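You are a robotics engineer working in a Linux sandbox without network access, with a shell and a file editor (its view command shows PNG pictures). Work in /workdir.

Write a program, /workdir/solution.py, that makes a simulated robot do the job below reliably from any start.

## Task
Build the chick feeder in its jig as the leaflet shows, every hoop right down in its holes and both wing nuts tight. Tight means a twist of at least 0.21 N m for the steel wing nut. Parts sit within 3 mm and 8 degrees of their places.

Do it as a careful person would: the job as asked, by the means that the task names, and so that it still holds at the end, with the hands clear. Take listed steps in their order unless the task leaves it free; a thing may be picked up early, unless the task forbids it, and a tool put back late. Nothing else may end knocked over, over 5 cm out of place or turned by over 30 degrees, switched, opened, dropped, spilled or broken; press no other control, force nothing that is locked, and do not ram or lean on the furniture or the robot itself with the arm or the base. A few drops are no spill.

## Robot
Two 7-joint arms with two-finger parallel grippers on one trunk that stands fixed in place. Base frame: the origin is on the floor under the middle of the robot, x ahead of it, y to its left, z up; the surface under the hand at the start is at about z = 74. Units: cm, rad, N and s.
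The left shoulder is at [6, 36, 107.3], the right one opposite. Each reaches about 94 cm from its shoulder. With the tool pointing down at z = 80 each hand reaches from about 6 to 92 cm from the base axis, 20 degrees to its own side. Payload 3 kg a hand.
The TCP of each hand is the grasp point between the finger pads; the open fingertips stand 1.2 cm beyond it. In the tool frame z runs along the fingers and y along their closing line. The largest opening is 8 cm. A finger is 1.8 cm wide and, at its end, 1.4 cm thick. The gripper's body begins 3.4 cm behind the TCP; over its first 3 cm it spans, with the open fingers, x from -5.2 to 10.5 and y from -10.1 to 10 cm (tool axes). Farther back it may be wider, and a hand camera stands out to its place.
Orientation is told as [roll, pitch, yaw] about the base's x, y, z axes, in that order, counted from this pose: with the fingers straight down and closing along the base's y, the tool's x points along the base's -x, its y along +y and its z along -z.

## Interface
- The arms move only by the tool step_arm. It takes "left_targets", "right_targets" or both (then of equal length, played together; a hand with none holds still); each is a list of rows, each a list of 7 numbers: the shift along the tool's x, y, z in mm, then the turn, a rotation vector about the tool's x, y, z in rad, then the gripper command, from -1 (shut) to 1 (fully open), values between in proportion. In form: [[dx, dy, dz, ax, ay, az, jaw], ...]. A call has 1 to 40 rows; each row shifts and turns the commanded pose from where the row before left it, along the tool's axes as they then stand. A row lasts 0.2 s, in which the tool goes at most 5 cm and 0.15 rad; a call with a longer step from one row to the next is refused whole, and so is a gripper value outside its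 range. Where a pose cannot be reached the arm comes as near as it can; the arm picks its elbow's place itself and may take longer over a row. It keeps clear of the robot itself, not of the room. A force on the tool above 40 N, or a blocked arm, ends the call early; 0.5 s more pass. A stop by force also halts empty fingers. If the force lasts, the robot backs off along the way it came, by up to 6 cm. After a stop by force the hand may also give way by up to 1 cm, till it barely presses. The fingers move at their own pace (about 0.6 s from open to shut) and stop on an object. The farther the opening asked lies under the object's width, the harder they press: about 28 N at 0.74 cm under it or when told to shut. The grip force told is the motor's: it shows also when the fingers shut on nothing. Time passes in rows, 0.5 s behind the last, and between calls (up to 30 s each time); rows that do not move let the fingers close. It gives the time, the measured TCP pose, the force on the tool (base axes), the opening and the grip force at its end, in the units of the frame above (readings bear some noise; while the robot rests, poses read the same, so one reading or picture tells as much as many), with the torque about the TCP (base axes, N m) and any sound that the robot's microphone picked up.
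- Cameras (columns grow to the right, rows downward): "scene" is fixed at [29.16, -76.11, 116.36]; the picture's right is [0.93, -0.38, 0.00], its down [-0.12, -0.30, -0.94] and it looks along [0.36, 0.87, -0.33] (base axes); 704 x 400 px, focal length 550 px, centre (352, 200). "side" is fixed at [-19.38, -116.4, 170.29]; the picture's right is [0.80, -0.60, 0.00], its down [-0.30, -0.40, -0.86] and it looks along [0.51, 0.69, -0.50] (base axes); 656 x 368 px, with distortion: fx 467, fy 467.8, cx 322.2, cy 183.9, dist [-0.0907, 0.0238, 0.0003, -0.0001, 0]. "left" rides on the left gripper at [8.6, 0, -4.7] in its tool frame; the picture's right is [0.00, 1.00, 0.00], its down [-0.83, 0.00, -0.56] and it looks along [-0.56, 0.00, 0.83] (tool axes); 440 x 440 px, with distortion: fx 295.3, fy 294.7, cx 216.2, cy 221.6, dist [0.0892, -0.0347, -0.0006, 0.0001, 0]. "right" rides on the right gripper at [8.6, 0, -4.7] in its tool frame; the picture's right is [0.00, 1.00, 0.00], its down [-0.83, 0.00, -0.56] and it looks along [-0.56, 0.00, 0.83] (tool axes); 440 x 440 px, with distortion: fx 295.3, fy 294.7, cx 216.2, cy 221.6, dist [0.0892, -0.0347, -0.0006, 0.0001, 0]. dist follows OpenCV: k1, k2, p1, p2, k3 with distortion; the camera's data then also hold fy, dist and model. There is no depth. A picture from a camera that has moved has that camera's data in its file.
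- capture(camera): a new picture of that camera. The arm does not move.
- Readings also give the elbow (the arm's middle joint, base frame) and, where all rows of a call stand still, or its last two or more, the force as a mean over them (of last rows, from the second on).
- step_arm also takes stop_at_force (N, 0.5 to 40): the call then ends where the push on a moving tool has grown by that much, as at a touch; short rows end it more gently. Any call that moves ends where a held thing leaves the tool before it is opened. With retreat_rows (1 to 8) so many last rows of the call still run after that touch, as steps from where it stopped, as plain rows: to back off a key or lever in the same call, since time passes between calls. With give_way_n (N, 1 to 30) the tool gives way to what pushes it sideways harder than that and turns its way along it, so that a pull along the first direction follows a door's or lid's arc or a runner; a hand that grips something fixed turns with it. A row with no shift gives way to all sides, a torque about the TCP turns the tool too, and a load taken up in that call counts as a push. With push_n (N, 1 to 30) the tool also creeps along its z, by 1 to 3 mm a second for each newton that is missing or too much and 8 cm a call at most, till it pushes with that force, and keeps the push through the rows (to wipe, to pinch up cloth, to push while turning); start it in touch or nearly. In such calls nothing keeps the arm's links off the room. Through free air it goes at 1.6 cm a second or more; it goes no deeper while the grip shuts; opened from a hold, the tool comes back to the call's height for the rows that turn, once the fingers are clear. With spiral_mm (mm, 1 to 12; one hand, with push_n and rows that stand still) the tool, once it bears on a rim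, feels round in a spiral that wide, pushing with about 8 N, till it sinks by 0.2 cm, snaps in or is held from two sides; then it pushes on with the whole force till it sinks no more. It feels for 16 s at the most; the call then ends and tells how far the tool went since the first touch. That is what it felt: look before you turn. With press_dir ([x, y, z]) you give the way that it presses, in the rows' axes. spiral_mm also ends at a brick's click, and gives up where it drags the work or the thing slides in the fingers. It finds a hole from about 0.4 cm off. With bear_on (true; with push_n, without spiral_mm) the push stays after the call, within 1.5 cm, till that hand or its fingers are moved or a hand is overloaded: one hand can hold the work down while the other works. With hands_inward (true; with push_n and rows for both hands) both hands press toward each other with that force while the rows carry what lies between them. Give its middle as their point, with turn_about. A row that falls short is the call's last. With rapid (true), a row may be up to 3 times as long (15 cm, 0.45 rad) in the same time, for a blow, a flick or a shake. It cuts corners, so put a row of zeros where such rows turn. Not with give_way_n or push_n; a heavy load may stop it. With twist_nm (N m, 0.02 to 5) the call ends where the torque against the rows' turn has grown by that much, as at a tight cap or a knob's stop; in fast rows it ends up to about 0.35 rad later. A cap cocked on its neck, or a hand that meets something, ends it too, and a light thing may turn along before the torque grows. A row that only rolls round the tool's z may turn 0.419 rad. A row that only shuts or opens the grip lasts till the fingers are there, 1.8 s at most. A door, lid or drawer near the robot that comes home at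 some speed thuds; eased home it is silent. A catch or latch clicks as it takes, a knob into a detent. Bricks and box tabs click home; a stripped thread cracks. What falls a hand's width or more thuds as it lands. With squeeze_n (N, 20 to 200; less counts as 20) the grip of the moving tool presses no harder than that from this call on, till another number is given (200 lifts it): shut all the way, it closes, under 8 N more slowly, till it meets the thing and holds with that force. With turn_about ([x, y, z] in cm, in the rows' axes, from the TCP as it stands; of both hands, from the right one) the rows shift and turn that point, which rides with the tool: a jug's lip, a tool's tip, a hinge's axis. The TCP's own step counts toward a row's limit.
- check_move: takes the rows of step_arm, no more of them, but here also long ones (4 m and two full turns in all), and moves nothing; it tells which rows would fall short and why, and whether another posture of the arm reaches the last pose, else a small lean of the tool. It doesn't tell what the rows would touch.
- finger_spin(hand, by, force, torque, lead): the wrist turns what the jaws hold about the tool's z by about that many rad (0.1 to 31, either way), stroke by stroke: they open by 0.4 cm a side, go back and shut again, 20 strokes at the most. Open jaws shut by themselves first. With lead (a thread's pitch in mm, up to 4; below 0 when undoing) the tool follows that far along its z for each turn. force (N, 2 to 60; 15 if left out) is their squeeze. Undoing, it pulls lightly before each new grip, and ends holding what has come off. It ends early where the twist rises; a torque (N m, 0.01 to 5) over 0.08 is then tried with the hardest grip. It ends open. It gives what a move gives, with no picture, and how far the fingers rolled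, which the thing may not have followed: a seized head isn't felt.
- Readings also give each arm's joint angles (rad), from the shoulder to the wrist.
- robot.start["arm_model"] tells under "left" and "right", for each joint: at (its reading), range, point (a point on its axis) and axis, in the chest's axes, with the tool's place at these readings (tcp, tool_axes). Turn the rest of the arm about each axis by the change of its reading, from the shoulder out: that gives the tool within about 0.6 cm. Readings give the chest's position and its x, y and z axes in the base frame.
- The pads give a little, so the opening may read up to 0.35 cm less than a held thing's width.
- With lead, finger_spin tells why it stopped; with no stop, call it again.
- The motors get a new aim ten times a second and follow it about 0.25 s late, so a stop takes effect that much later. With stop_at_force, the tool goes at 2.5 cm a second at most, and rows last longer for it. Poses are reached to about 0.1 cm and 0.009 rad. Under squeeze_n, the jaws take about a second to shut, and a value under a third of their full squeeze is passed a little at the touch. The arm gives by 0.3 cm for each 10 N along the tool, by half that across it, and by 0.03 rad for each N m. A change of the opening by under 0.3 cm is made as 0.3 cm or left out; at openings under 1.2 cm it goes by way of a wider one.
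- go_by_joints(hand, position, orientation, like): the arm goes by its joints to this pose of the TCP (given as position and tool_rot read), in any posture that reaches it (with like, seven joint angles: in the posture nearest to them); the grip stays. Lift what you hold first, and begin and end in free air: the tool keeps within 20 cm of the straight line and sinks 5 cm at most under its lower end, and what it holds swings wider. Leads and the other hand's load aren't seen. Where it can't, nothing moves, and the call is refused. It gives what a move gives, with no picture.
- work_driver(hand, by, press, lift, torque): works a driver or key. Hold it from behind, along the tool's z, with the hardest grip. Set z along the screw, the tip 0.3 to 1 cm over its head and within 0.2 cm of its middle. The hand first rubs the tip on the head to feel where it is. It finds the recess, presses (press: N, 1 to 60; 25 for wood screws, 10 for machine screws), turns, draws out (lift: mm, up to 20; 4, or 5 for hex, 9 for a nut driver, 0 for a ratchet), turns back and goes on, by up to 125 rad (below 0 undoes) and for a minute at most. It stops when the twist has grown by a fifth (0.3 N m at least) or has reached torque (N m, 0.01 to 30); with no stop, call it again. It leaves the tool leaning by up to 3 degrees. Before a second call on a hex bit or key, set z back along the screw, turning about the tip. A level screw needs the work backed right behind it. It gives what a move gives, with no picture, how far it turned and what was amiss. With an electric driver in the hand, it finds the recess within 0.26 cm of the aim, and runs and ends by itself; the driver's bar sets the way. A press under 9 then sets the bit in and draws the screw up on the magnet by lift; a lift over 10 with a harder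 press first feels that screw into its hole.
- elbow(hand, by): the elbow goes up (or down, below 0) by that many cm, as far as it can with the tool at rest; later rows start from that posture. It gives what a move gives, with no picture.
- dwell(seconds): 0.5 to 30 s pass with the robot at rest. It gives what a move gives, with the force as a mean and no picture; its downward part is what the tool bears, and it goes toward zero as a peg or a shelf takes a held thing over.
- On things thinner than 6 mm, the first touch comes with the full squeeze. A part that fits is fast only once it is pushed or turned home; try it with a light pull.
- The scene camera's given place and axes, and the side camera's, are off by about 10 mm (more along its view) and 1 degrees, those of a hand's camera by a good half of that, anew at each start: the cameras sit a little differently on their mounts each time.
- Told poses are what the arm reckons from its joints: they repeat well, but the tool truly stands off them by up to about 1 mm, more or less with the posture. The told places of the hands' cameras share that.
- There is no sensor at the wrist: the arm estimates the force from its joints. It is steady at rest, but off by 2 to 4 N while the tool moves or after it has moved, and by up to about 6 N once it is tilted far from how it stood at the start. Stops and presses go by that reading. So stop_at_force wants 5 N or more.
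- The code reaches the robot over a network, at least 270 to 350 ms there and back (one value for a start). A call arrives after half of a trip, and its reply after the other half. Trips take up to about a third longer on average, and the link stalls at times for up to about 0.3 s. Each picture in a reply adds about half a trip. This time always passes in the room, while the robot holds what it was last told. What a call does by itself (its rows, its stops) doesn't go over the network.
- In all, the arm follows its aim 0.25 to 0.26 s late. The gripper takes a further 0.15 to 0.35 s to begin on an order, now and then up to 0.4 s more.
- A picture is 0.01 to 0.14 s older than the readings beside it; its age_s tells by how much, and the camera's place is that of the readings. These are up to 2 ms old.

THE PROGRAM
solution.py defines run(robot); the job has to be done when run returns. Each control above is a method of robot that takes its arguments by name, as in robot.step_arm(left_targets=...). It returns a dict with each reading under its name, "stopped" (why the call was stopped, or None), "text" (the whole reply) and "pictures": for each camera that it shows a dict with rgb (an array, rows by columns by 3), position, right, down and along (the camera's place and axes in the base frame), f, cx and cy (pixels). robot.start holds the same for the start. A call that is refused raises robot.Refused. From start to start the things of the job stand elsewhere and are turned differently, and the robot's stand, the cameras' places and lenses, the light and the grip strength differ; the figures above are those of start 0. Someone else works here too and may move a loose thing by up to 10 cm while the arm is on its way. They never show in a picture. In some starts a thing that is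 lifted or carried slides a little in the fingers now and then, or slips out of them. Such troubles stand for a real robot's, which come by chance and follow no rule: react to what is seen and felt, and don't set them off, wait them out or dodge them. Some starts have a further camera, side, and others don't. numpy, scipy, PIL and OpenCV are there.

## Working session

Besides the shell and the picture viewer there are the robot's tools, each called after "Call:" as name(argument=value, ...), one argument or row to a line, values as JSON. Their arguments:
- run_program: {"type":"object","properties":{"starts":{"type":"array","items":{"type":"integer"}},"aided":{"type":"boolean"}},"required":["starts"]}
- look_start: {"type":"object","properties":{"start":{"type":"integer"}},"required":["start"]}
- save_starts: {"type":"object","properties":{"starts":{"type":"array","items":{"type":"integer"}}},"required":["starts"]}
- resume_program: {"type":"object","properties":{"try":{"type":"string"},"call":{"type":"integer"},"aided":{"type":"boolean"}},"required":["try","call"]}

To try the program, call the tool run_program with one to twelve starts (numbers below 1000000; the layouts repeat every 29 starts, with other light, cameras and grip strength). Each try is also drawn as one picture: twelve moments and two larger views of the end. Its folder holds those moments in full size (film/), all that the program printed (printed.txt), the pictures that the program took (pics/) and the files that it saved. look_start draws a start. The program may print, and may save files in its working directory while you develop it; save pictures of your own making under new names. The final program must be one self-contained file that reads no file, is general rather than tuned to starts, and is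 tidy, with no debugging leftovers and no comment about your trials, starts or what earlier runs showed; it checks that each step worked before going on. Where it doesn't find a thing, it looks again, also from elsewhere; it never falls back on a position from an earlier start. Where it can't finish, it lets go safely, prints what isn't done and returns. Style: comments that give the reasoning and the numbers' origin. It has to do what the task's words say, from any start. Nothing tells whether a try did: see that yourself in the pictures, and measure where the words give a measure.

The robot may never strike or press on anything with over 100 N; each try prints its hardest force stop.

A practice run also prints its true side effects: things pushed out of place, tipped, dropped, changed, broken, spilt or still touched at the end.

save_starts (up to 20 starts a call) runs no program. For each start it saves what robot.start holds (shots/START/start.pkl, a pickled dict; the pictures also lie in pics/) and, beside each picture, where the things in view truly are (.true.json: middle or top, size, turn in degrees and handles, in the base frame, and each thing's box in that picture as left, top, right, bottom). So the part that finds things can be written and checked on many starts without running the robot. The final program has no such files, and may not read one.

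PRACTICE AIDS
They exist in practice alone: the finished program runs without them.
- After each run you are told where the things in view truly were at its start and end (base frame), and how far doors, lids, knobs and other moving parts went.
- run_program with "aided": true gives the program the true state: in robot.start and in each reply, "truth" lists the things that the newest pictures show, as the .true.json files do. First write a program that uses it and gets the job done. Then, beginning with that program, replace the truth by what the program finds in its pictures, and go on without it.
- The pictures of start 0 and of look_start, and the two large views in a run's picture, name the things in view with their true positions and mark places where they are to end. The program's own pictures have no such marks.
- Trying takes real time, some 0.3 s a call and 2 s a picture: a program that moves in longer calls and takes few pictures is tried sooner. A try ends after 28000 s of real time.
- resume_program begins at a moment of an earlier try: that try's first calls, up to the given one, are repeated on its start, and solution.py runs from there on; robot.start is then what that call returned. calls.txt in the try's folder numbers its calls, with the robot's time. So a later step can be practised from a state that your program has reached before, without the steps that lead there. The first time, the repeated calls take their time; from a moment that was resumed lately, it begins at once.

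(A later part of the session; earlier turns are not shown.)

Call:
run_program(
  starts=[223,224,225,226,227,228,229,230,231,232,233,234],
)

```text
start 223: the program ran to its end; ended at 2061 s after 1035 calls; force stops 0; side effects: none; picture: runs/060_start223/film.png
truly, at the start (base frame, cm): trough partition middle [53.7, 36.7, 77.2], turned -107.0 degrees; trough partition middle [52.5, 32.9, 77.2], turned -107.0 degrees; wire hoop middle [81.8, 28.7, 77.5], turned -98.0 degrees; wire hoop middle [81.4, 25.4, 77.5], turned -98.0 degrees; wire hoop middle [80.9, 22.2, 77.5], turned -98.0 degrees; wire hoop middle [80.5, 19.0, 77.5], turned -98.0 degrees; wire hoop middle [80.1, 15.9, 77.5], turned -98.0 degrees; wire hoop middle [79.7, 12.8, 77.5], turned -98.0 degrees; wire hoop middle [79.2, 9.5, 77.5], turned -98.0 degrees; wire hoop middle [78.8, 6.5, 77.5], turned -98.0 degrees; fork bracket middle [53.3, -9.6, 80.2], turned -146.0 degrees; fork bracket middle [50.7, -29.9, 80.2], turned 139.0 degrees; red spinner bar middle [82.6, -13.8, 74.8], turned -90.0 degrees; steel wing nut middle [73.4, -16.7, 74.7], turned -76.0 degrees; steel wing nut middle [72.0, -5.3, 74.7], turned -100.0 degrees; partition block middle [53.1, 34.8, 75.0], turned -107.0 degrees
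truly, at the end (base frame, cm): trough partition middle [64.1, -2.6, 78.1], turned -90.0 degrees; trough partition middle [64.1, 8.5, 78.1], turned -90.0 degrees; wire hoop middle [64.1, 12.9, 80.9], turned -90.0 degrees; wire hoop middle [64.1, 9.9, 80.9], turned -90.0 degrees; wire hoop middle [64.1, 7.3, 80.9], turned -90.0 degrees; wire hoop middle [64.1, 4.5, 80.9], turned -90.0 degrees; wire hoop middle [64.1, 1.7, 80.9], turned -90.0 degrees; wire hoop middle [64.1, -1.1, 80.9], turned -90.0 degrees; wire hoop middle [64.0, -3.9, 80.9], turned -90.0 degrees; wire hoop middle [64.1, -6.7, 80.9], turned -90.0 degrees; fork bracket middle [64.1, -12.4, 81.7], turned -90.0 degrees; fork bracket middle [64.0, 18.3, 81.7], turned 90.0 degrees; red spinner bar middle [64.0, 3.0, 86.5], turned -90.0 degrees; steel wing nut middle [64.1, 19.6, 76.7], turned -54.0 degrees; steel wing nut middle [64.1, -13.6, 76.7], turned 114.0 degrees; partition block middle [53.1, 34.8, 75.0], turned -107.0 degrees
the chick feeder is built

start 224: the program ran to its end; ended at 1987 s after 1021 calls; force stops 0; side effects: none; picture: runs/060_start224/film.png
truly, at the start (base frame, cm): trough partition middle [58.3, 34.4, 77.2], turned -75.0 degrees; trough partition middle [59.3, 30.5, 77.2], turned -75.0 degrees; wire hoop middle [76.5, 30.8, 77.5], turned -87.0 degrees; wire hoop middle [76.7, 27.5, 77.5], turned -87.0 degrees; wire hoop middle [76.8, 24.3, 77.5], turned -87.0 degrees; wire hoop middle [77.0, 21.1, 77.5], turned -87.0 degrees; wire hoop middle [77.1, 17.9, 77.5], turned -87.0 degrees; wire hoop middle [77.3, 14.8, 77.5], turned -87.0 degrees; wire hoop middle [77.4, 11.5, 77.5], turned -87.0 degrees; wire hoop middle [77.6, 8.4, 77.5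], turned -87.0 degrees; fork bracket middle [65.3, -30.3, 80.2], turned -99.0 degrees; fork bracket middle [45.5, -30.4, 80.2], turned -155.0 degrees; red spinner bar middle [82.8, -15.8, 74.8], turned -90.0 degrees; steel wing nut middle [72.4, -17.1, 74.7], turned -60.0 degrees; steel wing nut middle [74.4, -27.7, 74.7], turned 98.0 degrees; feeder trough middle [64.0, -2.0, 77.3], turned -90.0 degrees
truly, at the end (base frame, cm): trough partition middle [64.0, 3.5, 78.1], turned -90.0 degrees; trough partition middle [64.0, -7.6, 78.1], turned -90.0 degrees; wire hoop middle [64.0, 7.7, 80.9], turned -90.0 degrees; wire hoop middle [63.9, 4.9, 80.9], turned -90.0 degrees; wire hoop middle [63.9, 2.1, 80.9], turned -90.0 degrees; wire hoop middle [63.9, -0.7, 80.9], turned -90.0 degrees; wire hoop middle [63.9, -3.5, 80.9], turned -90.0 degrees; wire hoop middle [63.9, -6.3, 80.9], turned -90.0 degrees; wire hoop middle [63.9, -9.1, 80.9], turned -90.0 degrees; wire hoop middle [63.9, -11.9, 80.9], turned 90.0 degrees; fork bracket middle [63.8, -17.5, 81.7], turned -90.0 degrees; fork bracket middle [64.2, 13.3, 81.7], turned 92.0 degrees; red spinner bar middle [64.0, -2.0, 86.5], turned -91.0 degrees; steel wing nut middle [64.1, 14.6, 76.7], turned -61.0 degrees; steel wing nut middle [63.9, -18.6, 76.7], turned 116.0 degrees; partition block middle [58.8, 32.5, 75.0], turned -75.0 degrees
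the nut is not where it was: looking again
the chick feeder is built

start 225: the program ran to its end; ended at 2228 s after 1123 calls; force stops 0; side effects: none; picture: runs/060_start225/film.png
truly, at the start (base frame, cm): trough partition middle [47.7, 16.4, 77.2], turned -66.0 degrees; trough partition middle [49.3, 12.7, 77.2], turned -66.0 degrees; wire hoop middle [77.3, 14.8, 77.5], turned -107.0 degrees; wire hoop middle [76.3, 11.6, 77.5], turned -107.0 degrees; wire hoop middle [75.4, 8.6, 77.5], turned -107.0 degrees; wire hoop middle [74.5, 5.5, 77.5], turned -107.0 degrees; wire hoop middle [73.5, 2.4, 77.5], turned -107.0 degrees; wire hoop middle [72.6, -0.5, 77.5], turned -107.0 degrees; wire hoop middle [71.7, -3.7, 77.5], turned -107.0 degrees; wire hoop middle [70.8, -6.6, 77.5], turned -107.0 degrees; fork bracket middle [49.2, -31.6, 80.2], turned -72.0 degrees; fork bracket middle [62.8, -39.2, 80.2], turned 106.0 degrees; red spinner bar middle [81.2, -28.9, 74.8], turned 93.0 degrees; steel wing nut middle [68.1, -22.6, 74.7], turned -123.0 degrees; steel wing nut middle [75.1, -27.3, 74.7], turned -20.0 degrees; partition block middle [48.5, 14.6, 75.0], turned -66.0 degrees
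truly, at the end (base frame, cm): trough partition middle [59.1, -6.3, 78.1], turned -90.0 degrees; trough partition middle [59.1, -17.5, 78.1], turned -90.0 degrees; wire hoop middle [59.0, -2.2, 80.9], turned -90.0 degrees; wire hoop middle [59.0, -5.0, 80.9], turned -90.0 degrees; wire hoop middle [59.0, -7.8, 80.9], turned -90.0 degrees; wire hoop middle [59.0, -10.6, 80.9], turned -90.0 degrees; wire hoop middle [59.2, -13.4, 80.9], turned -90.0 degrees; wire hoop middle [59.0, -16.2, 80.9], turned -90.0 degrees; wire hoop middle [59.1, -19.0, 80.9], turned -90.0 degrees; wire hoop middle [59.0, -21.8, 80.9], turned -90.0 degrees; fork bracket middle [59.1, -27.2, 81.7], turned -88.0 degrees; fork bracket middle [59.0, 3.4, 81.7], turned 89.0 degrees; red spinner bar middle [59.0, -12.0, 86.5], turned 90.0 degrees; steel wing nut middle [59.1, -28.5, 76.7], turned 122.0 degrees; steel wing nut middle [59.1, 4.7, 76.7], turned 118.0 degrees; partition block middle [48.5, 14.6, 75.0], turned -66.0 degrees
the nut is not where it was: looking again
the nut slipped out of the jaws: looking again
the bar is not where it was: looking again
the bar is not where it was: looking again
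the bar slipped out of the jaws: looking again
the chick feeder is built

start 226: the program ran to its end; ended at 1941 s after 1015 calls; force stops 0; side effects: none; picture: runs/060_start226/film.png
truly, at the start (base frame, cm): trough partition middle [54.4, 18.4, 77.2], turned -80.0 degrees; trough partition middle [55.1, 14.5, 77.2], turned -80.0 degrees; wire hoop middle [77.6, 15.4, 77.5], turned -93.0 degrees; wire hoop middle [77.4, 12.1, 77.5], turned -93.0 degrees; wire hoop middle [77.3, 8.9, 77.5], turned -93.0 degrees; wire hoop middle [77.1, 5.7, 77.5], turned -93.0 degrees; wire hoop middle [76.9, 2.5, 77.5], turned -93.0 degrees; wire hoop middle [76.7, -0.6, 77.5], turned -93.0 degrees; wire hoop middle [76.5, -3.9, 77.5], turned -93.0 degrees; wire hoop middle [76.4, -7.0, 77.5], turned -93.0 degrees; fork bracket middle [56.4, -35.5, 80.2], turned -160.0 degrees; fork bracket middle [72.0, -36.4, 80.2], turned 122.0 degrees; red spinner bar middle [78.0, -28.0, 74.8], turned -90.0 degrees; steel wing nut middle [69.2, -25.4, 74.7], turned 74.0 degrees; steel wing nut middle [73.8, -20.1, 74.7], turned -78.0 degrees; feeder trough middle [59.0, -12.0, 77.3], turned -90.0 degrees
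truly, at the end (base frame, cm): trough partition middle [59.1, -6.4, 78.1], turned -90.0 degrees; trough partition middle [59.1, -17.6, 78.1], turned -90.0 degrees; wire hoop middle [59.1, -2.1, 80.9], turned -90.0 degrees; wire hoop middle [59.0, -5.1, 80.9], turned -90.0 degrees; wire hoop middle [59.1, -7.9, 80.9], turned -90.0 degrees; wire hoop middle [59.1, -10.7, 80.9], turned -90.0 degrees; wire hoop middle [59.2, -13.5, 80.9], turned -90.0 degrees; wire hoop middle [59.1, -16.3, 80.9], turned -90.0 degrees; wire hoop middle [59.1, -19.1, 80.9], turned -90.0 degrees; wire hoop middle [59.1, -21.9, 80.9], turned -90.0 degrees; fork bracket middle [59.1, -27.3, 81.7], turned -89.0 degrees; fork bracket middle [59.0, 3.3, 81.7], turned 90.0 degrees; red spinner bar middle [59.0, -11.9, 86.5], turned -90.0 degrees; steel wing nut middle [59.1, -28.6, 76.7], turned -63.0 degrees; steel wing nut middle [59.1, 4.6, 76.7], turned -54.0 degrees; partition block middle [54.7, 16.4, 75.0], turned -80.0 degrees
the chick feeder is built

start 227: the program ran to its end; ended at 2200 s after 1127 calls; force stops 0; side effects: none; picture: runs/060_start227/film.png
truly, at the start (base frame, cm): trough partition middle [50.1, 24.7, 77.2], turned -97.0 degrees; trough partition middle [49.6, 20.7, 77.2], turned -97.0 degrees; wire hoop middle [77.2, 17.9, 77.5], turned -88.0 degrees; wire hoop middle [77.3, 14.6, 77.5], turned -88.0 degrees; wire hoop middle [77.4, 11.4, 77.5], turned -88.0 degrees; wire hoop middle [77.5, 8.2, 77.5], turned -88.0 degrees; wire hoop middle [77.6, 5.0, 77.5], turned -88.0 degrees; wire hoop middle [77.6, 1.9, 77.5], turned -88.0 degrees; wire hoop middle [77.7, -1.4, 77.5], turned -88.0 degrees; wire hoop middle [77.8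, -4.5, 77.5], turned -88.0 degrees; fork bracket middle [63.2, -36.4, 80.2], turned 57.0 degrees; fork bracket middle [48.4, -23.5, 80.2], turned -54.0 degrees; red spinner bar middle [81.2, -21.5, 74.8], turned -89.0 degrees; steel wing nut middle [73.5, -13.7, 74.7], turned 66.0 degrees; steel wing nut middle [70.2, -25.2, 74.7], turned -116.0 degrees; partition block middle [49.9, 22.7, 75.0], turned -97.0 degrees
truly, at the end (base frame, cm): trough partition middle [59.1, -1.3, 78.1], turned -90.0 degrees; trough partition middle [59.1, -12.5, 78.1], turned -90.0 degrees; wire hoop middle [59.0, 2.8, 80.9], turned -90.0 degrees; wire hoop middle [59.0, -0.1, 80.9], turned -90.0 degrees; wire hoop middle [59.0, -2.9, 80.9], turned -90.0 degrees; wire hoop middle [59.0, -5.7, 80.9], turned -90.0 degrees; wire hoop middle [59.0, -8.4, 80.9], turned -90.0 degrees; wire hoop middle [59.1, -11.3, 80.9], turned -90.0 degrees; wire hoop middle [59.1, -14.1, 80.9], turned -90.0 degrees; wire hoop middle [59.1, -16.9, 80.9], turned -90.0 degrees; fork bracket middle [59.1, 8.4, 81.7], turned 90.0 degrees; fork bracket middle [59.1, -22.3, 81.7], turned -90.0 degrees; red spinner bar middle [59.1, -6.8, 86.5], turned -90.0 degrees; steel wing nut middle [59.1, 9.6, 76.7], turned 125.0 degrees; steel wing nut middle [59.1, -23.6, 76.7], turned 129.0 degrees; partition block middle [49.9, 22.6, 75.0], turned -97.0 degrees
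the nut is not where it was: looking again
the nut is not where it seemed to be: looking again
the bar is not where it was: looking again
the chick feeder is built

start 228: the program ran to its end; ended at 2077 s after 1085 calls; force stops 0; side effects: none; picture: runs/060_start228/film.png
truly, at the start (base frame, cm): trough partition middle [54.2, 21.9, 77.2], turned -125.0 degrees; trough partition middle [51.9, 18.6, 77.2], turned -125.0 degrees; wire hoop middle [75.7, 18.8, 77.5], turned -88.0 degrees; wire hoop middle [75.8, 15.5, 77.5], turned -88.0 degrees; wire hoop middle [75.9, 12.3, 77.5], turned -88.0 degrees; wire hoop middle [76.1, 9.1, 77.5], turned -88.0 degrees; wire hoop middle [76.2, 5.9, 77.5], turned -88.0 degrees; wire hoop middle [76.3, 2.8, 77.5], turned -88.0 degrees; wire hoop middle [76.4, -0.5, 77.5], turned -88.0 degrees; wire hoop middle [76.5, -3.6, 77.5], turned -88.0 degrees; fork bracket middle [39.6, -25.7, 80.2], turned 159.0 degrees; fork bracket middle [53.4, -5.2, 80.2], turned -178.0 degrees; red spinner bar middle [80.9, -26.2, 74.8], turned -88.0 degrees; steel wing nut middle [75.3, -16.5, 74.7], turned -84.0 degrees; steel wing nut middle [65.2, -32.2, 74.7], turned -82.0 degrees; partition block middle [53.0, 20.3, 75.0], turned -125.0 degrees
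truly, at the end (base frame, cm): trough partition middle [64.1, -12.6, 78.1], turned -90.0 degrees; trough partition middle [64.0, -1.5, 78.1], turned 90.0 degrees; wire hoop middle [64.0, 2.6, 80.9], turned -90.0 degrees; wire hoop middle [64.0, -0.2, 80.9], turned -90.0 degrees; wire hoop middle [64.0, -3.0, 80.9], turned -90.0 degrees; wire hoop middle [64.0, -5.8, 80.9], turned -90.0 degrees; wire hoop middle [64.0, -8.6, 80.9], turned -90.0 degrees; wire hoop middle [64.1, -11.4, 80.9], turned 90.0 degrees; wire hoop middle [64.0, -14.1, 80.9], turned 90.0 degrees; wire hoop middle [64.1, -16.7, 80.9], turned 90.0 degrees; fork bracket middle [64.0, 8.3, 81.7], turned 90.0 degrees; fork bracket middle [64.0, -22.3, 81.7], turned -90.0 degrees; red spinner bar middle [64.0, -7.0, 86.5], turned -90.0 degrees; steel wing nut middle [64.1, 9.5, 76.7], turned -60.0 degrees; steel wing nut middle [64.1, -23.7, 76.7], turned 120.0 degrees; partition block middle [53.1, 20.3, 75.0], turned -125.0 degrees
the nut is not where it was: looking again
the bracket slipped out of the jaws: looking again
the chick feeder is built

start 229: the program ran to its end; ended at 2013 s after 1020 calls; force stops 1, the hardest at 40 N; side effects: none; picture: runs/060_start229/film.png
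truly, at the start (base frame, cm): trough partition middle [61.6, 31.3, 77.2], turned -91.0 degrees; trough partition middle [61.5, 27.3, 77.2], turned -91.0 degrees; wire hoop middle [73.0, 29.7, 77.5], turned -84.0 degrees; wire hoop middle [73.4, 26.5, 77.5], turned -84.0 degrees; wire hoop middle [73.7, 23.3, 77.5], turned -84.0 degrees; wire hoop middle [74.0, 20.1, 77.5], turned -84.0 degrees; wire hoop middle [74.4, 16.9, 77.5], turned -84.0 degrees; wire hoop middle [74.7, 13.8, 77.5], turned -84.0 degrees; wire hoop middle [75.0, 10.5, 77.5], turned -84.0 degrees; wire hoop middle [75.3, 7.5, 77.5], turned -84.0 degrees; fork bracket middle [45.8, 4.9, 80.2], turned -160.0 degrees; fork bracket middle [65.8, -28.7, 80.2], turned -17.0 degrees; red spinner bar middle [77.5, -12.6, 74.8], turned -89.0 degrees; steel wing nut middle [68.9, -0.5, 74.7], turned -95.0 degrees; steel wing nut middle [70.8, -9.3, 74.7], turned -163.0 degrees; partition block middle [61.6, 29.3, 75.0], turned -91.0 degrees
truly, at the end (base frame, cm): trough partition middle [59.1, 8.7, 78.1], turned 90.0 degrees; trough partition middle [59.1, -2.5, 78.1], turned -89.0 degrees; wire hoop middle [59.0, 12.7, 80.9], turned -90.0 degrees; wire hoop middle [59.1, 10.0, 80.9], turned -90.0 degrees; wire hoop middle [59.1, 7.2, 80.9], turned -90.0 degrees; wire hoop middle [59.1, 4.3, 80.9], turned -90.0 degrees; wire hoop middle [59.1, 1.6, 80.9], turned -90.0 degrees; wire hoop middle [59.1, -1.3, 80.9], turned -90.0 degrees; wire hoop middle [59.1, -4.0, 80.9], turned -90.0 degrees; wire hoop middle [59.1, -6.8, 80.9], turned -90.0 degrees; fork bracket middle [59.2, 18.4, 81.7], turned 91.0 degrees; fork bracket middle [58.9, -12.3, 81.7], turned -88.0 degrees; red spinner bar middle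 [59.0, 3.1, 86.5], turned -91.0 degrees; steel wing nut middle [59.1, 19.7, 76.7], turned -60.0 degrees; steel wing nut middle [59.0, -13.5, 76.7], turned -62.0 degrees; rusty burner middle [61.5, -55.0, 75.9], turned -90.0 degrees
the nut was not between the jaws: looking again
the chick feeder is built

start 230: the program ran to its end; ended at 1973 s after 1025 calls; force stops 0; side effects: none; picture: runs/060_start230/film.png
truly, at the start (base frame, cm): trough partition middle [62.7, 13.2, 77.2], turned -80.0 degrees; trough partition middle [63.4, 9.2, 77.2], turned -80.0 degrees; wire hoop middle [78.4, 11.6, 77.5], turned -95.0 degrees; wire hoop middle [78.1, 8.3, 77.5], turned -95.0 degrees; wire hoop middle [77.9, 5.1, 77.5], turned -95.0 degrees; wire hoop middle [77.6, 1.9, 77.5], turned -95.0 degrees; wire hoop middle [77.3, -1.3, 77.5], turned -95.0 degrees; wire hoop middle [77.1, -4.4, 77.5], turned -95.0 degrees; wire hoop middle [76.8, -7.7, 77.5], turned -95.0 degrees; wire hoop middle [76.6, -10.8, 77.5], turned -95.0 degrees; fork bracket middle [72.8, -43.1, 80.2], turned 63.0 degrees; fork bracket middle [53.5, -41.3, 80.2], turned 90.0 degrees; red spinner bar middle [84.1, -35.0, 74.8], turned -87.0 degrees; steel wing nut middle [78.2, -24.8, 74.7], turned -37.0 degrees; steel wing nut middle [73.7, -29.9, 74.7], turned 166.0 degrees; partition block middle [63.0, 11.2, 75.0], turned -80.0 degrees
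truly, at the end (base frame, cm): trough partition middle [64.1, -11.3, 78.1], turned -90.0 degrees; trough partition middle [64.1, -22.5, 78.1], turned -90.0 degrees; wire hoop middle [64.0, -7.2, 80.9], turned -90.0 degrees; wire hoop middle [64.0, -10.0, 80.9], turned -90.0 degrees; wire hoop middle [64.1, -12.8, 80.9], turned -90.0 degrees; wire hoop middle [64.0, -15.6, 80.9], turned -90.0 degrees; wire hoop middle [64.1, -18.4, 80.9], turned -90.0 degrees; wire hoop middle [64.2, -21.2, 80.9], turned -90.0 degrees; wire hoop middle [64.2, -24.0, 80.9], turned -90.0 degrees; wire hoop middle [64.1, -26.8, 80.9], turned -90.0 degrees; fork bracket middle [64.1, -32.2, 81.7], turned -90.0 degrees; fork bracket middle [64.0, -1.6, 81.7], turned 89.0 degrees; red spinner bar middle [64.1, -16.9, 86.5], turned 90.0 degrees; steel wing nut middle [64.1, -0.3, 76.7], turned -63.0 degrees; steel wing nut middle [64.1, -33.5, 76.7], turned -58.0 degrees; feeder trough middle [64.1, -16.9, 77.3], turned -90.0 degrees
the bar is not where it was: looking again
the chick feeder is built

start 231: the program ran to its end; ended at 2098 s after 1063 calls; force stops 0; side effects: none; picture: runs/060_start231/film.png
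truly, at the start (base frame, cm): trough partition middle [58.5, 19.0, 77.2], turned -113.0 degrees; trough partition middle [56.9, 15.3, 77.2], turned -113.0 degrees; wire hoop middle [80.8, 31.6, 77.5], turned -87.0 degrees; wire hoop middle [81.0, 28.3, 77.5], turned -87.0 degrees; wire hoop middle [81.2, 25.1, 77.5], turned -87.0 degrees; wire hoop middle [81.3, 21.9, 77.5], turned -87.0 degrees; wire hoop middle [81.5, 18.7, 77.5], turned -87.0 degrees; wire hoop middle [81.7, 15.6, 77.5], turned -87.0 degrees; wire hoop middle [81.9, 12.3, 77.5], turned -87.0 degrees; wire hoop middle [82.1, 9.2, 77.5], turned -87.0 degrees; fork bracket middle [62.2, -29.3, 80.2], turned -136.0 degrees; fork bracket middle [50.3, -17.8, 80.2], turned -126.0 degrees; red spinner bar middle [87.3, -24.6, 74.8], turned -106.0 degrees; steel wing nut middle [78.8, -5.4, 74.7], turned 7.0 degrees; steel wing nut middle [77.7, -16.2, 74.7], turned -151.0 degrees; partition block middle [57.7, 17.2, 75.0], turned -113.0 degrees
truly, at the end (base frame, cm): trough partition middle [69.1, 3.6, 78.1], turned -90.0 degrees; trough partition middle [69.1, -7.6, 78.1], turned -90.0 degrees; wire hoop middle [69.0, 7.7, 80.9], turned -90.0 degrees; wire hoop middle [69.1, 4.9, 80.9], turned -90.0 degrees; wire hoop middle [69.1, 2.1, 80.9], turned -90.0 degrees; wire hoop middle [69.1, -0.7, 80.9], turned -90.0 degrees; wire hoop middle [69.1, -3.5, 80.9], turned -90.0 degrees; wire hoop middle [69.1, -6.3, 80.9], turned -90.0 degrees; wire hoop middle [69.1, -9.1, 80.9], turned -90.0 degrees; wire hoop middle [69.1, -11.9, 80.9], turned -90.0 degrees; fork bracket middle [69.0, -17.3, 81.7], turned -90.0 degrees; fork bracket middle [69.2, 13.3, 81.7], turned 90.0 degrees; red spinner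 bar middle [69.1, -1.8, 86.5], turned -90.0 degrees; steel wing nut middle [69.1, 14.6, 76.7], turned 114.0 degrees; steel wing nut middle [69.1, -18.6, 76.7], turned -65.0 degrees; partition block middle [57.7, 17.1, 75.0], turned -115.0 degrees
the bar is not where it was: looking again
the chick feeder is built

start 232: the program ran to its end; ended at 2050 s after 1065 calls; force stops 0; side effects: none; picture: runs/060_start232/film.png
truly, at the start (base frame, cm): trough partition middle [52.9, 24.0, 77.2], turned -100.0 degrees; trough partition middle [52.2, 20.1, 77.2], turned -100.0 degrees; wire hoop middle [82.2, 28.4, 77.5], turned -91.0 degrees; wire hoop middle [82.1, 25.1, 77.5], turned -91.0 degrees; wire hoop middle [82.0, 21.9, 77.5], turned -91.0 degrees; wire hoop middle [82.0, 18.7, 77.5], turned -91.0 degrees; wire hoop middle [81.9, 15.5, 77.5], turned -91.0 degrees; wire hoop middle [81.8, 12.4, 77.5], turned -91.0 degrees; wire hoop middle [81.8, 9.1, 77.5], turned -91.0 degrees; wire hoop middle [81.7, 6.0, 77.5], turned -91.0 degrees; fork bracket middle [48.6, -26.8, 80.2], turned 18.0 degrees; fork bracket middle [61.9, -33.5, 80.2], turned -109.0 degrees; red spinner bar middle [82.6, -13.4, 74.8], turned -93.0 degrees; steel wing nut middle [72.2, -2.3, 75.0], turned -84.0 degrees; steel wing nut middle [71.8, -13.7, 74.7], turned 79.0 degrees; partition block middle [52.6, 22.1, 75.0], turned -100.0 degrees
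truly, at the end (base frame, cm): trough partition middle [64.0, 3.6, 78.1], turned -90.0 degrees; trough partition middle [64.1, -7.5, 78.1], turned -90.0 degrees; wire hoop middle [64.0, 7.7, 80.9], turned -90.0 degrees; wire hoop middle [64.1, 4.9, 80.9], turned -90.0 degrees; wire hoop middle [64.1, 2.1, 80.9], turned -90.0 degrees; wire hoop middle [64.1, -0.7, 80.9], turned -90.0 degrees; wire hoop middle [64.1, -3.5, 80.9], turned -90.0 degrees; wire hoop middle [64.0, -6.3, 80.9], turned -90.0 degrees; wire hoop middle [64.1, -9.1, 80.9], turned -90.0 degrees; wire hoop middle [64.1, -11.9, 80.9], turned -90.0 degrees; fork bracket middle [64.0, 13.4, 81.7], turned 91.0 degrees; fork bracket middle [64.0, -17.4, 81.7], turned -87.0 degrees; red spinner bar middle [63.9, -1.9, 86.5], turned -91.0 degrees; steel wing nut middle [64.1, -18.6, 76.7], turned 123.0 degrees; steel wing nut middle [64.1, 14.6, 76.7], turned -63.0 degrees; partition block middle [52.6, 22.1, 75.0], turned -100.0 degrees
the nut is not where it seemed to be: looking again
the chick feeder is built

start 233: the program ran to its end; ended at 2124 s after 1110 calls; force stops 0; side effects: none; picture: runs/060_start233/film.png
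truly, at the start (base frame, cm): trough partition middle [51.3, 15.6, 77.2], turned -100.0 degrees; trough partition middle [50.6, 11.7, 77.2], turned -100.0 degrees; wire hoop middle [75.8, 7.0, 77.5], turned -89.0 degrees; wire hoop middle [75.8, 3.7, 77.5], turned -89.0 degrees; wire hoop middle [75.9, 0.5, 77.5], turned -89.0 degrees; wire hoop middle [76.0, -2.7, 77.5], turned -89.0 degrees; wire hoop middle [76.1, -5.9, 77.5], turned -89.0 degrees; wire hoop middle [76.2, -9.0, 77.5], turned -89.0 degrees; wire hoop middle [76.2, -12.3, 77.5], turned -89.0 degrees; wire hoop middle [76.3, -15.4, 77.5], turned -89.0 degrees; fork bracket middle [51.3, -38.7, 80.2], turned -86.0 degrees; fork bracket middle [62.4, -48.1, 80.2], turned -7.0 degrees; red spinner bar middle [84.1, -35.3, 74.8], turned 14.0 degrees; steel wing nut middle [67.3, -11.5, 74.7], turned 170.0 degrees; steel wing nut middle [71.4, -22.2, 74.7], turned 14.0 degrees; partition block middle [50.9, 13.7, 75.0], turned -100.0 degrees
truly, at the end (base frame, cm): trough partition middle [59.1, -6.3, 78.1], turned -90.0 degrees; trough partition middle [59.1, -17.6, 78.1], turned -90.0 degrees; wire hoop middle [59.0, -2.3, 80.9], turned -90.0 degrees; wire hoop middle [59.0, -5.1, 80.9], turned -90.0 degrees; wire hoop middle [59.1, -7.9, 80.9], turned -90.0 degrees; wire hoop middle [59.1, -10.7, 80.9], turned -90.0 degrees; wire hoop middle [59.2, -13.5, 80.9], turned -90.0 degrees; wire hoop middle [59.2, -16.3, 80.9], turned -90.0 degrees; wire hoop middle [59.2, -19.1, 80.9], turned -90.0 degrees; wire hoop middle [59.2, -21.9, 80.9], turned -90.0 degrees; fork bracket middle [59.0, -27.3, 81.7], turned -89.0 degrees; fork bracket middle [59.0, 3.3, 81.7], turned 88.0 degrees; red spinner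 bar middle [58.9, -12.1, 86.5], turned 90.0 degrees; steel wing nut middle [59.1, 4.6, 76.7], turned 118.0 degrees; steel wing nut middle [59.1, -28.6, 76.7], turned -55.0 degrees; partition block middle [50.9, 13.5, 75.0], turned -99.0 degrees
the nut slipped out of the jaws: looking again
the chick feeder is built

start 234: the program ran to its end; ended at 1898 s after 1015 calls; force stops 0; side effects: none; picture: runs/060_start234/film.png
truly, at the start (base frame, cm): trough partition middle [58.3, 29.9, 77.2], turned -89.0 degrees; trough partition middle [58.3, 25.9, 77.2], turned -89.0 degrees; wire hoop middle [73.5, 24.0, 77.5], turned -95.0 degrees; wire hoop middle [73.3, 20.7, 77.5], turned -95.0 degrees; wire hoop middle [73.0, 17.5, 77.5], turned -95.0 degrees; wire hoop middle [72.7, 14.3, 77.5], turned -95.0 degrees; wire hoop middle [72.5, 11.1, 77.5], turned -95.0 degrees; wire hoop middle [72.2, 8.0, 77.5], turned -95.0 degrees; wire hoop middle [72.0, 4.7, 77.5], turned -95.0 degrees; wire hoop middle [71.7, 1.6, 77.5], turned -95.0 degrees; fork bracket middle [38.2, -25.6, 80.2], turned 153.0 degrees; fork bracket middle [44.3, -12.5, 80.2], turned 135.0 degrees; red spinner bar middle [77.6, -15.9, 74.8], turned 89.0 degrees; steel wing nut middle [68.3, -7.5, 74.7], turned -33.0 degrees; steel wing nut middle [71.9, -15.5, 75.0], turned -129.0 degrees; feeder trough middle [59.0, -2.0, 77.3], turned -90.0 degrees
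truly, at the end (base frame, cm): trough partition middle [59.1, 3.7, 78.1], turned -90.0 degrees; trough partition middle [59.1, -7.5, 78.1], turned -90.0 degrees; wire hoop middle [59.0, 7.7, 80.9], turned -90.0 degrees; wire hoop middle [59.0, 4.9, 80.9], turned -90.0 degrees; wire hoop middle [59.1, 2.1, 80.9], turned -90.0 degrees; wire hoop middle [59.0, -0.7, 80.9], turned -90.0 degrees; wire hoop middle [59.1, -3.5, 80.9], turned -90.0 degrees; wire hoop middle [59.2, -6.3, 80.9], turned -90.0 degrees; wire hoop middle [59.1, -9.1, 80.9], turned -90.0 degrees; wire hoop middle [59.1, -11.9, 80.9], turned -90.0 degrees; fork bracket middle [59.1, -17.3, 81.7], turned -89.0 degrees; fork bracket middle [59.0, 13.3, 81.7], turned 89.0 degrees; red spinner bar middle [58.9, -2.1, 86.5], turned 90.0 degrees; steel wing nut middle [59.1, 14.6, 76.7], turned 119.0 degrees; steel wing nut middle [59.1, -18.6, 76.7], turned 124.0 degrees; partition block middle [58.3, 27.8, 75.0], turned -89.0 degrees
the chick feeder is built
```

View /workdir/runs/060_start225/film.png

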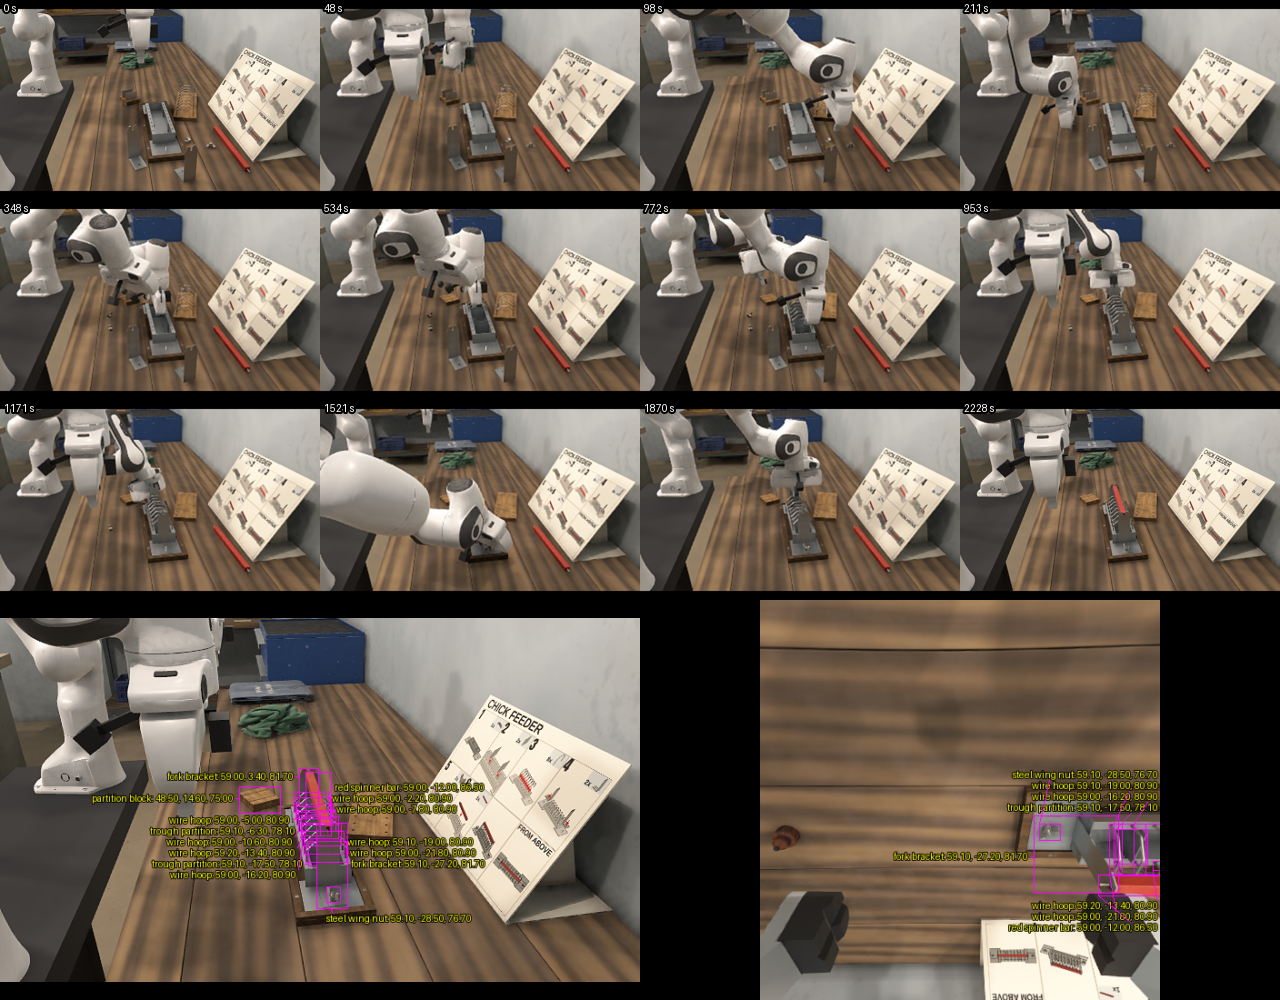

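```bash
cd /workdir && cmp solution.py dev/final_v2.py && echo same && sed -n 1,45p solution.py; grep -n -i "note(\|mark(\|truth\|pickle\|open(\|trial\|\brun [0-9]\|start [0-9]\|earlier\|debug\|TODO" solution.py
```

```text
same
"""Builds the chick feeder in its jig, in the leaflet's order: two partitions,
eight hoops, two fork brackets, two wing nuts, the spinner bar.

Everything is found with the hand cameras, which are first calibrated on the
trough's hole pattern.  Lengths are in cm and angles in degrees unless noted.
The parts' sizes were measured in rectified close-ups; the hand's come from the
robot's description and from pictures of it.
"""
import copy
import functools
import itertools
from dataclasses import dataclass

import cv2
import numpy as np
from scipy.optimize import least_squares
from scipy.spatial import cKDTree
from scipy.spatial.transform import Rotation

X, Y, Z = np.eye(3)
TOOL_DOWN = np.diag([-1.0, 1.0, -1.0])   # the tool's axes at roll = pitch = yaw = 0
CAMERA_AT = np.array([8.6, 0.0, -4.7])   # the hand camera, in the tool frame
CAMERA_ALONG = np.array([-0.5635, 0.0, 0.8261])
SHOULDER = {"left": np.array([6.0, 36.0, 107.3]), "right": np.array([6.0, -36.0, 107.3])}
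PARKING = np.array([40.0, 42.0])         # where the left hand waits; the right one opposite
BENCH = 74.0                             # as told; the trough's measured height refines it
FINGERTIP = 1.2                          # beyond the TCP


class Trouble(Exception):
    """A step did not work and cannot be mended."""


class Mishap(Exception):
    """Something went wrong with a thing in a way that another try may mend."""

    def __init__(self, thing, what):
        super().__init__(f"the {thing.name} {what}")
        self.thing = thing


# ------------------------------------------------------------------ geometry

def turn(axis, degrees):
    return Rotation.from_rotvec(np.radians(degrees) * np.asarray(axis, float)).as_matrix()
842:    # The jig's edges run 2 mm beside the end plates' and may be taken for them, so a poor fit is begun anew nearby.
```

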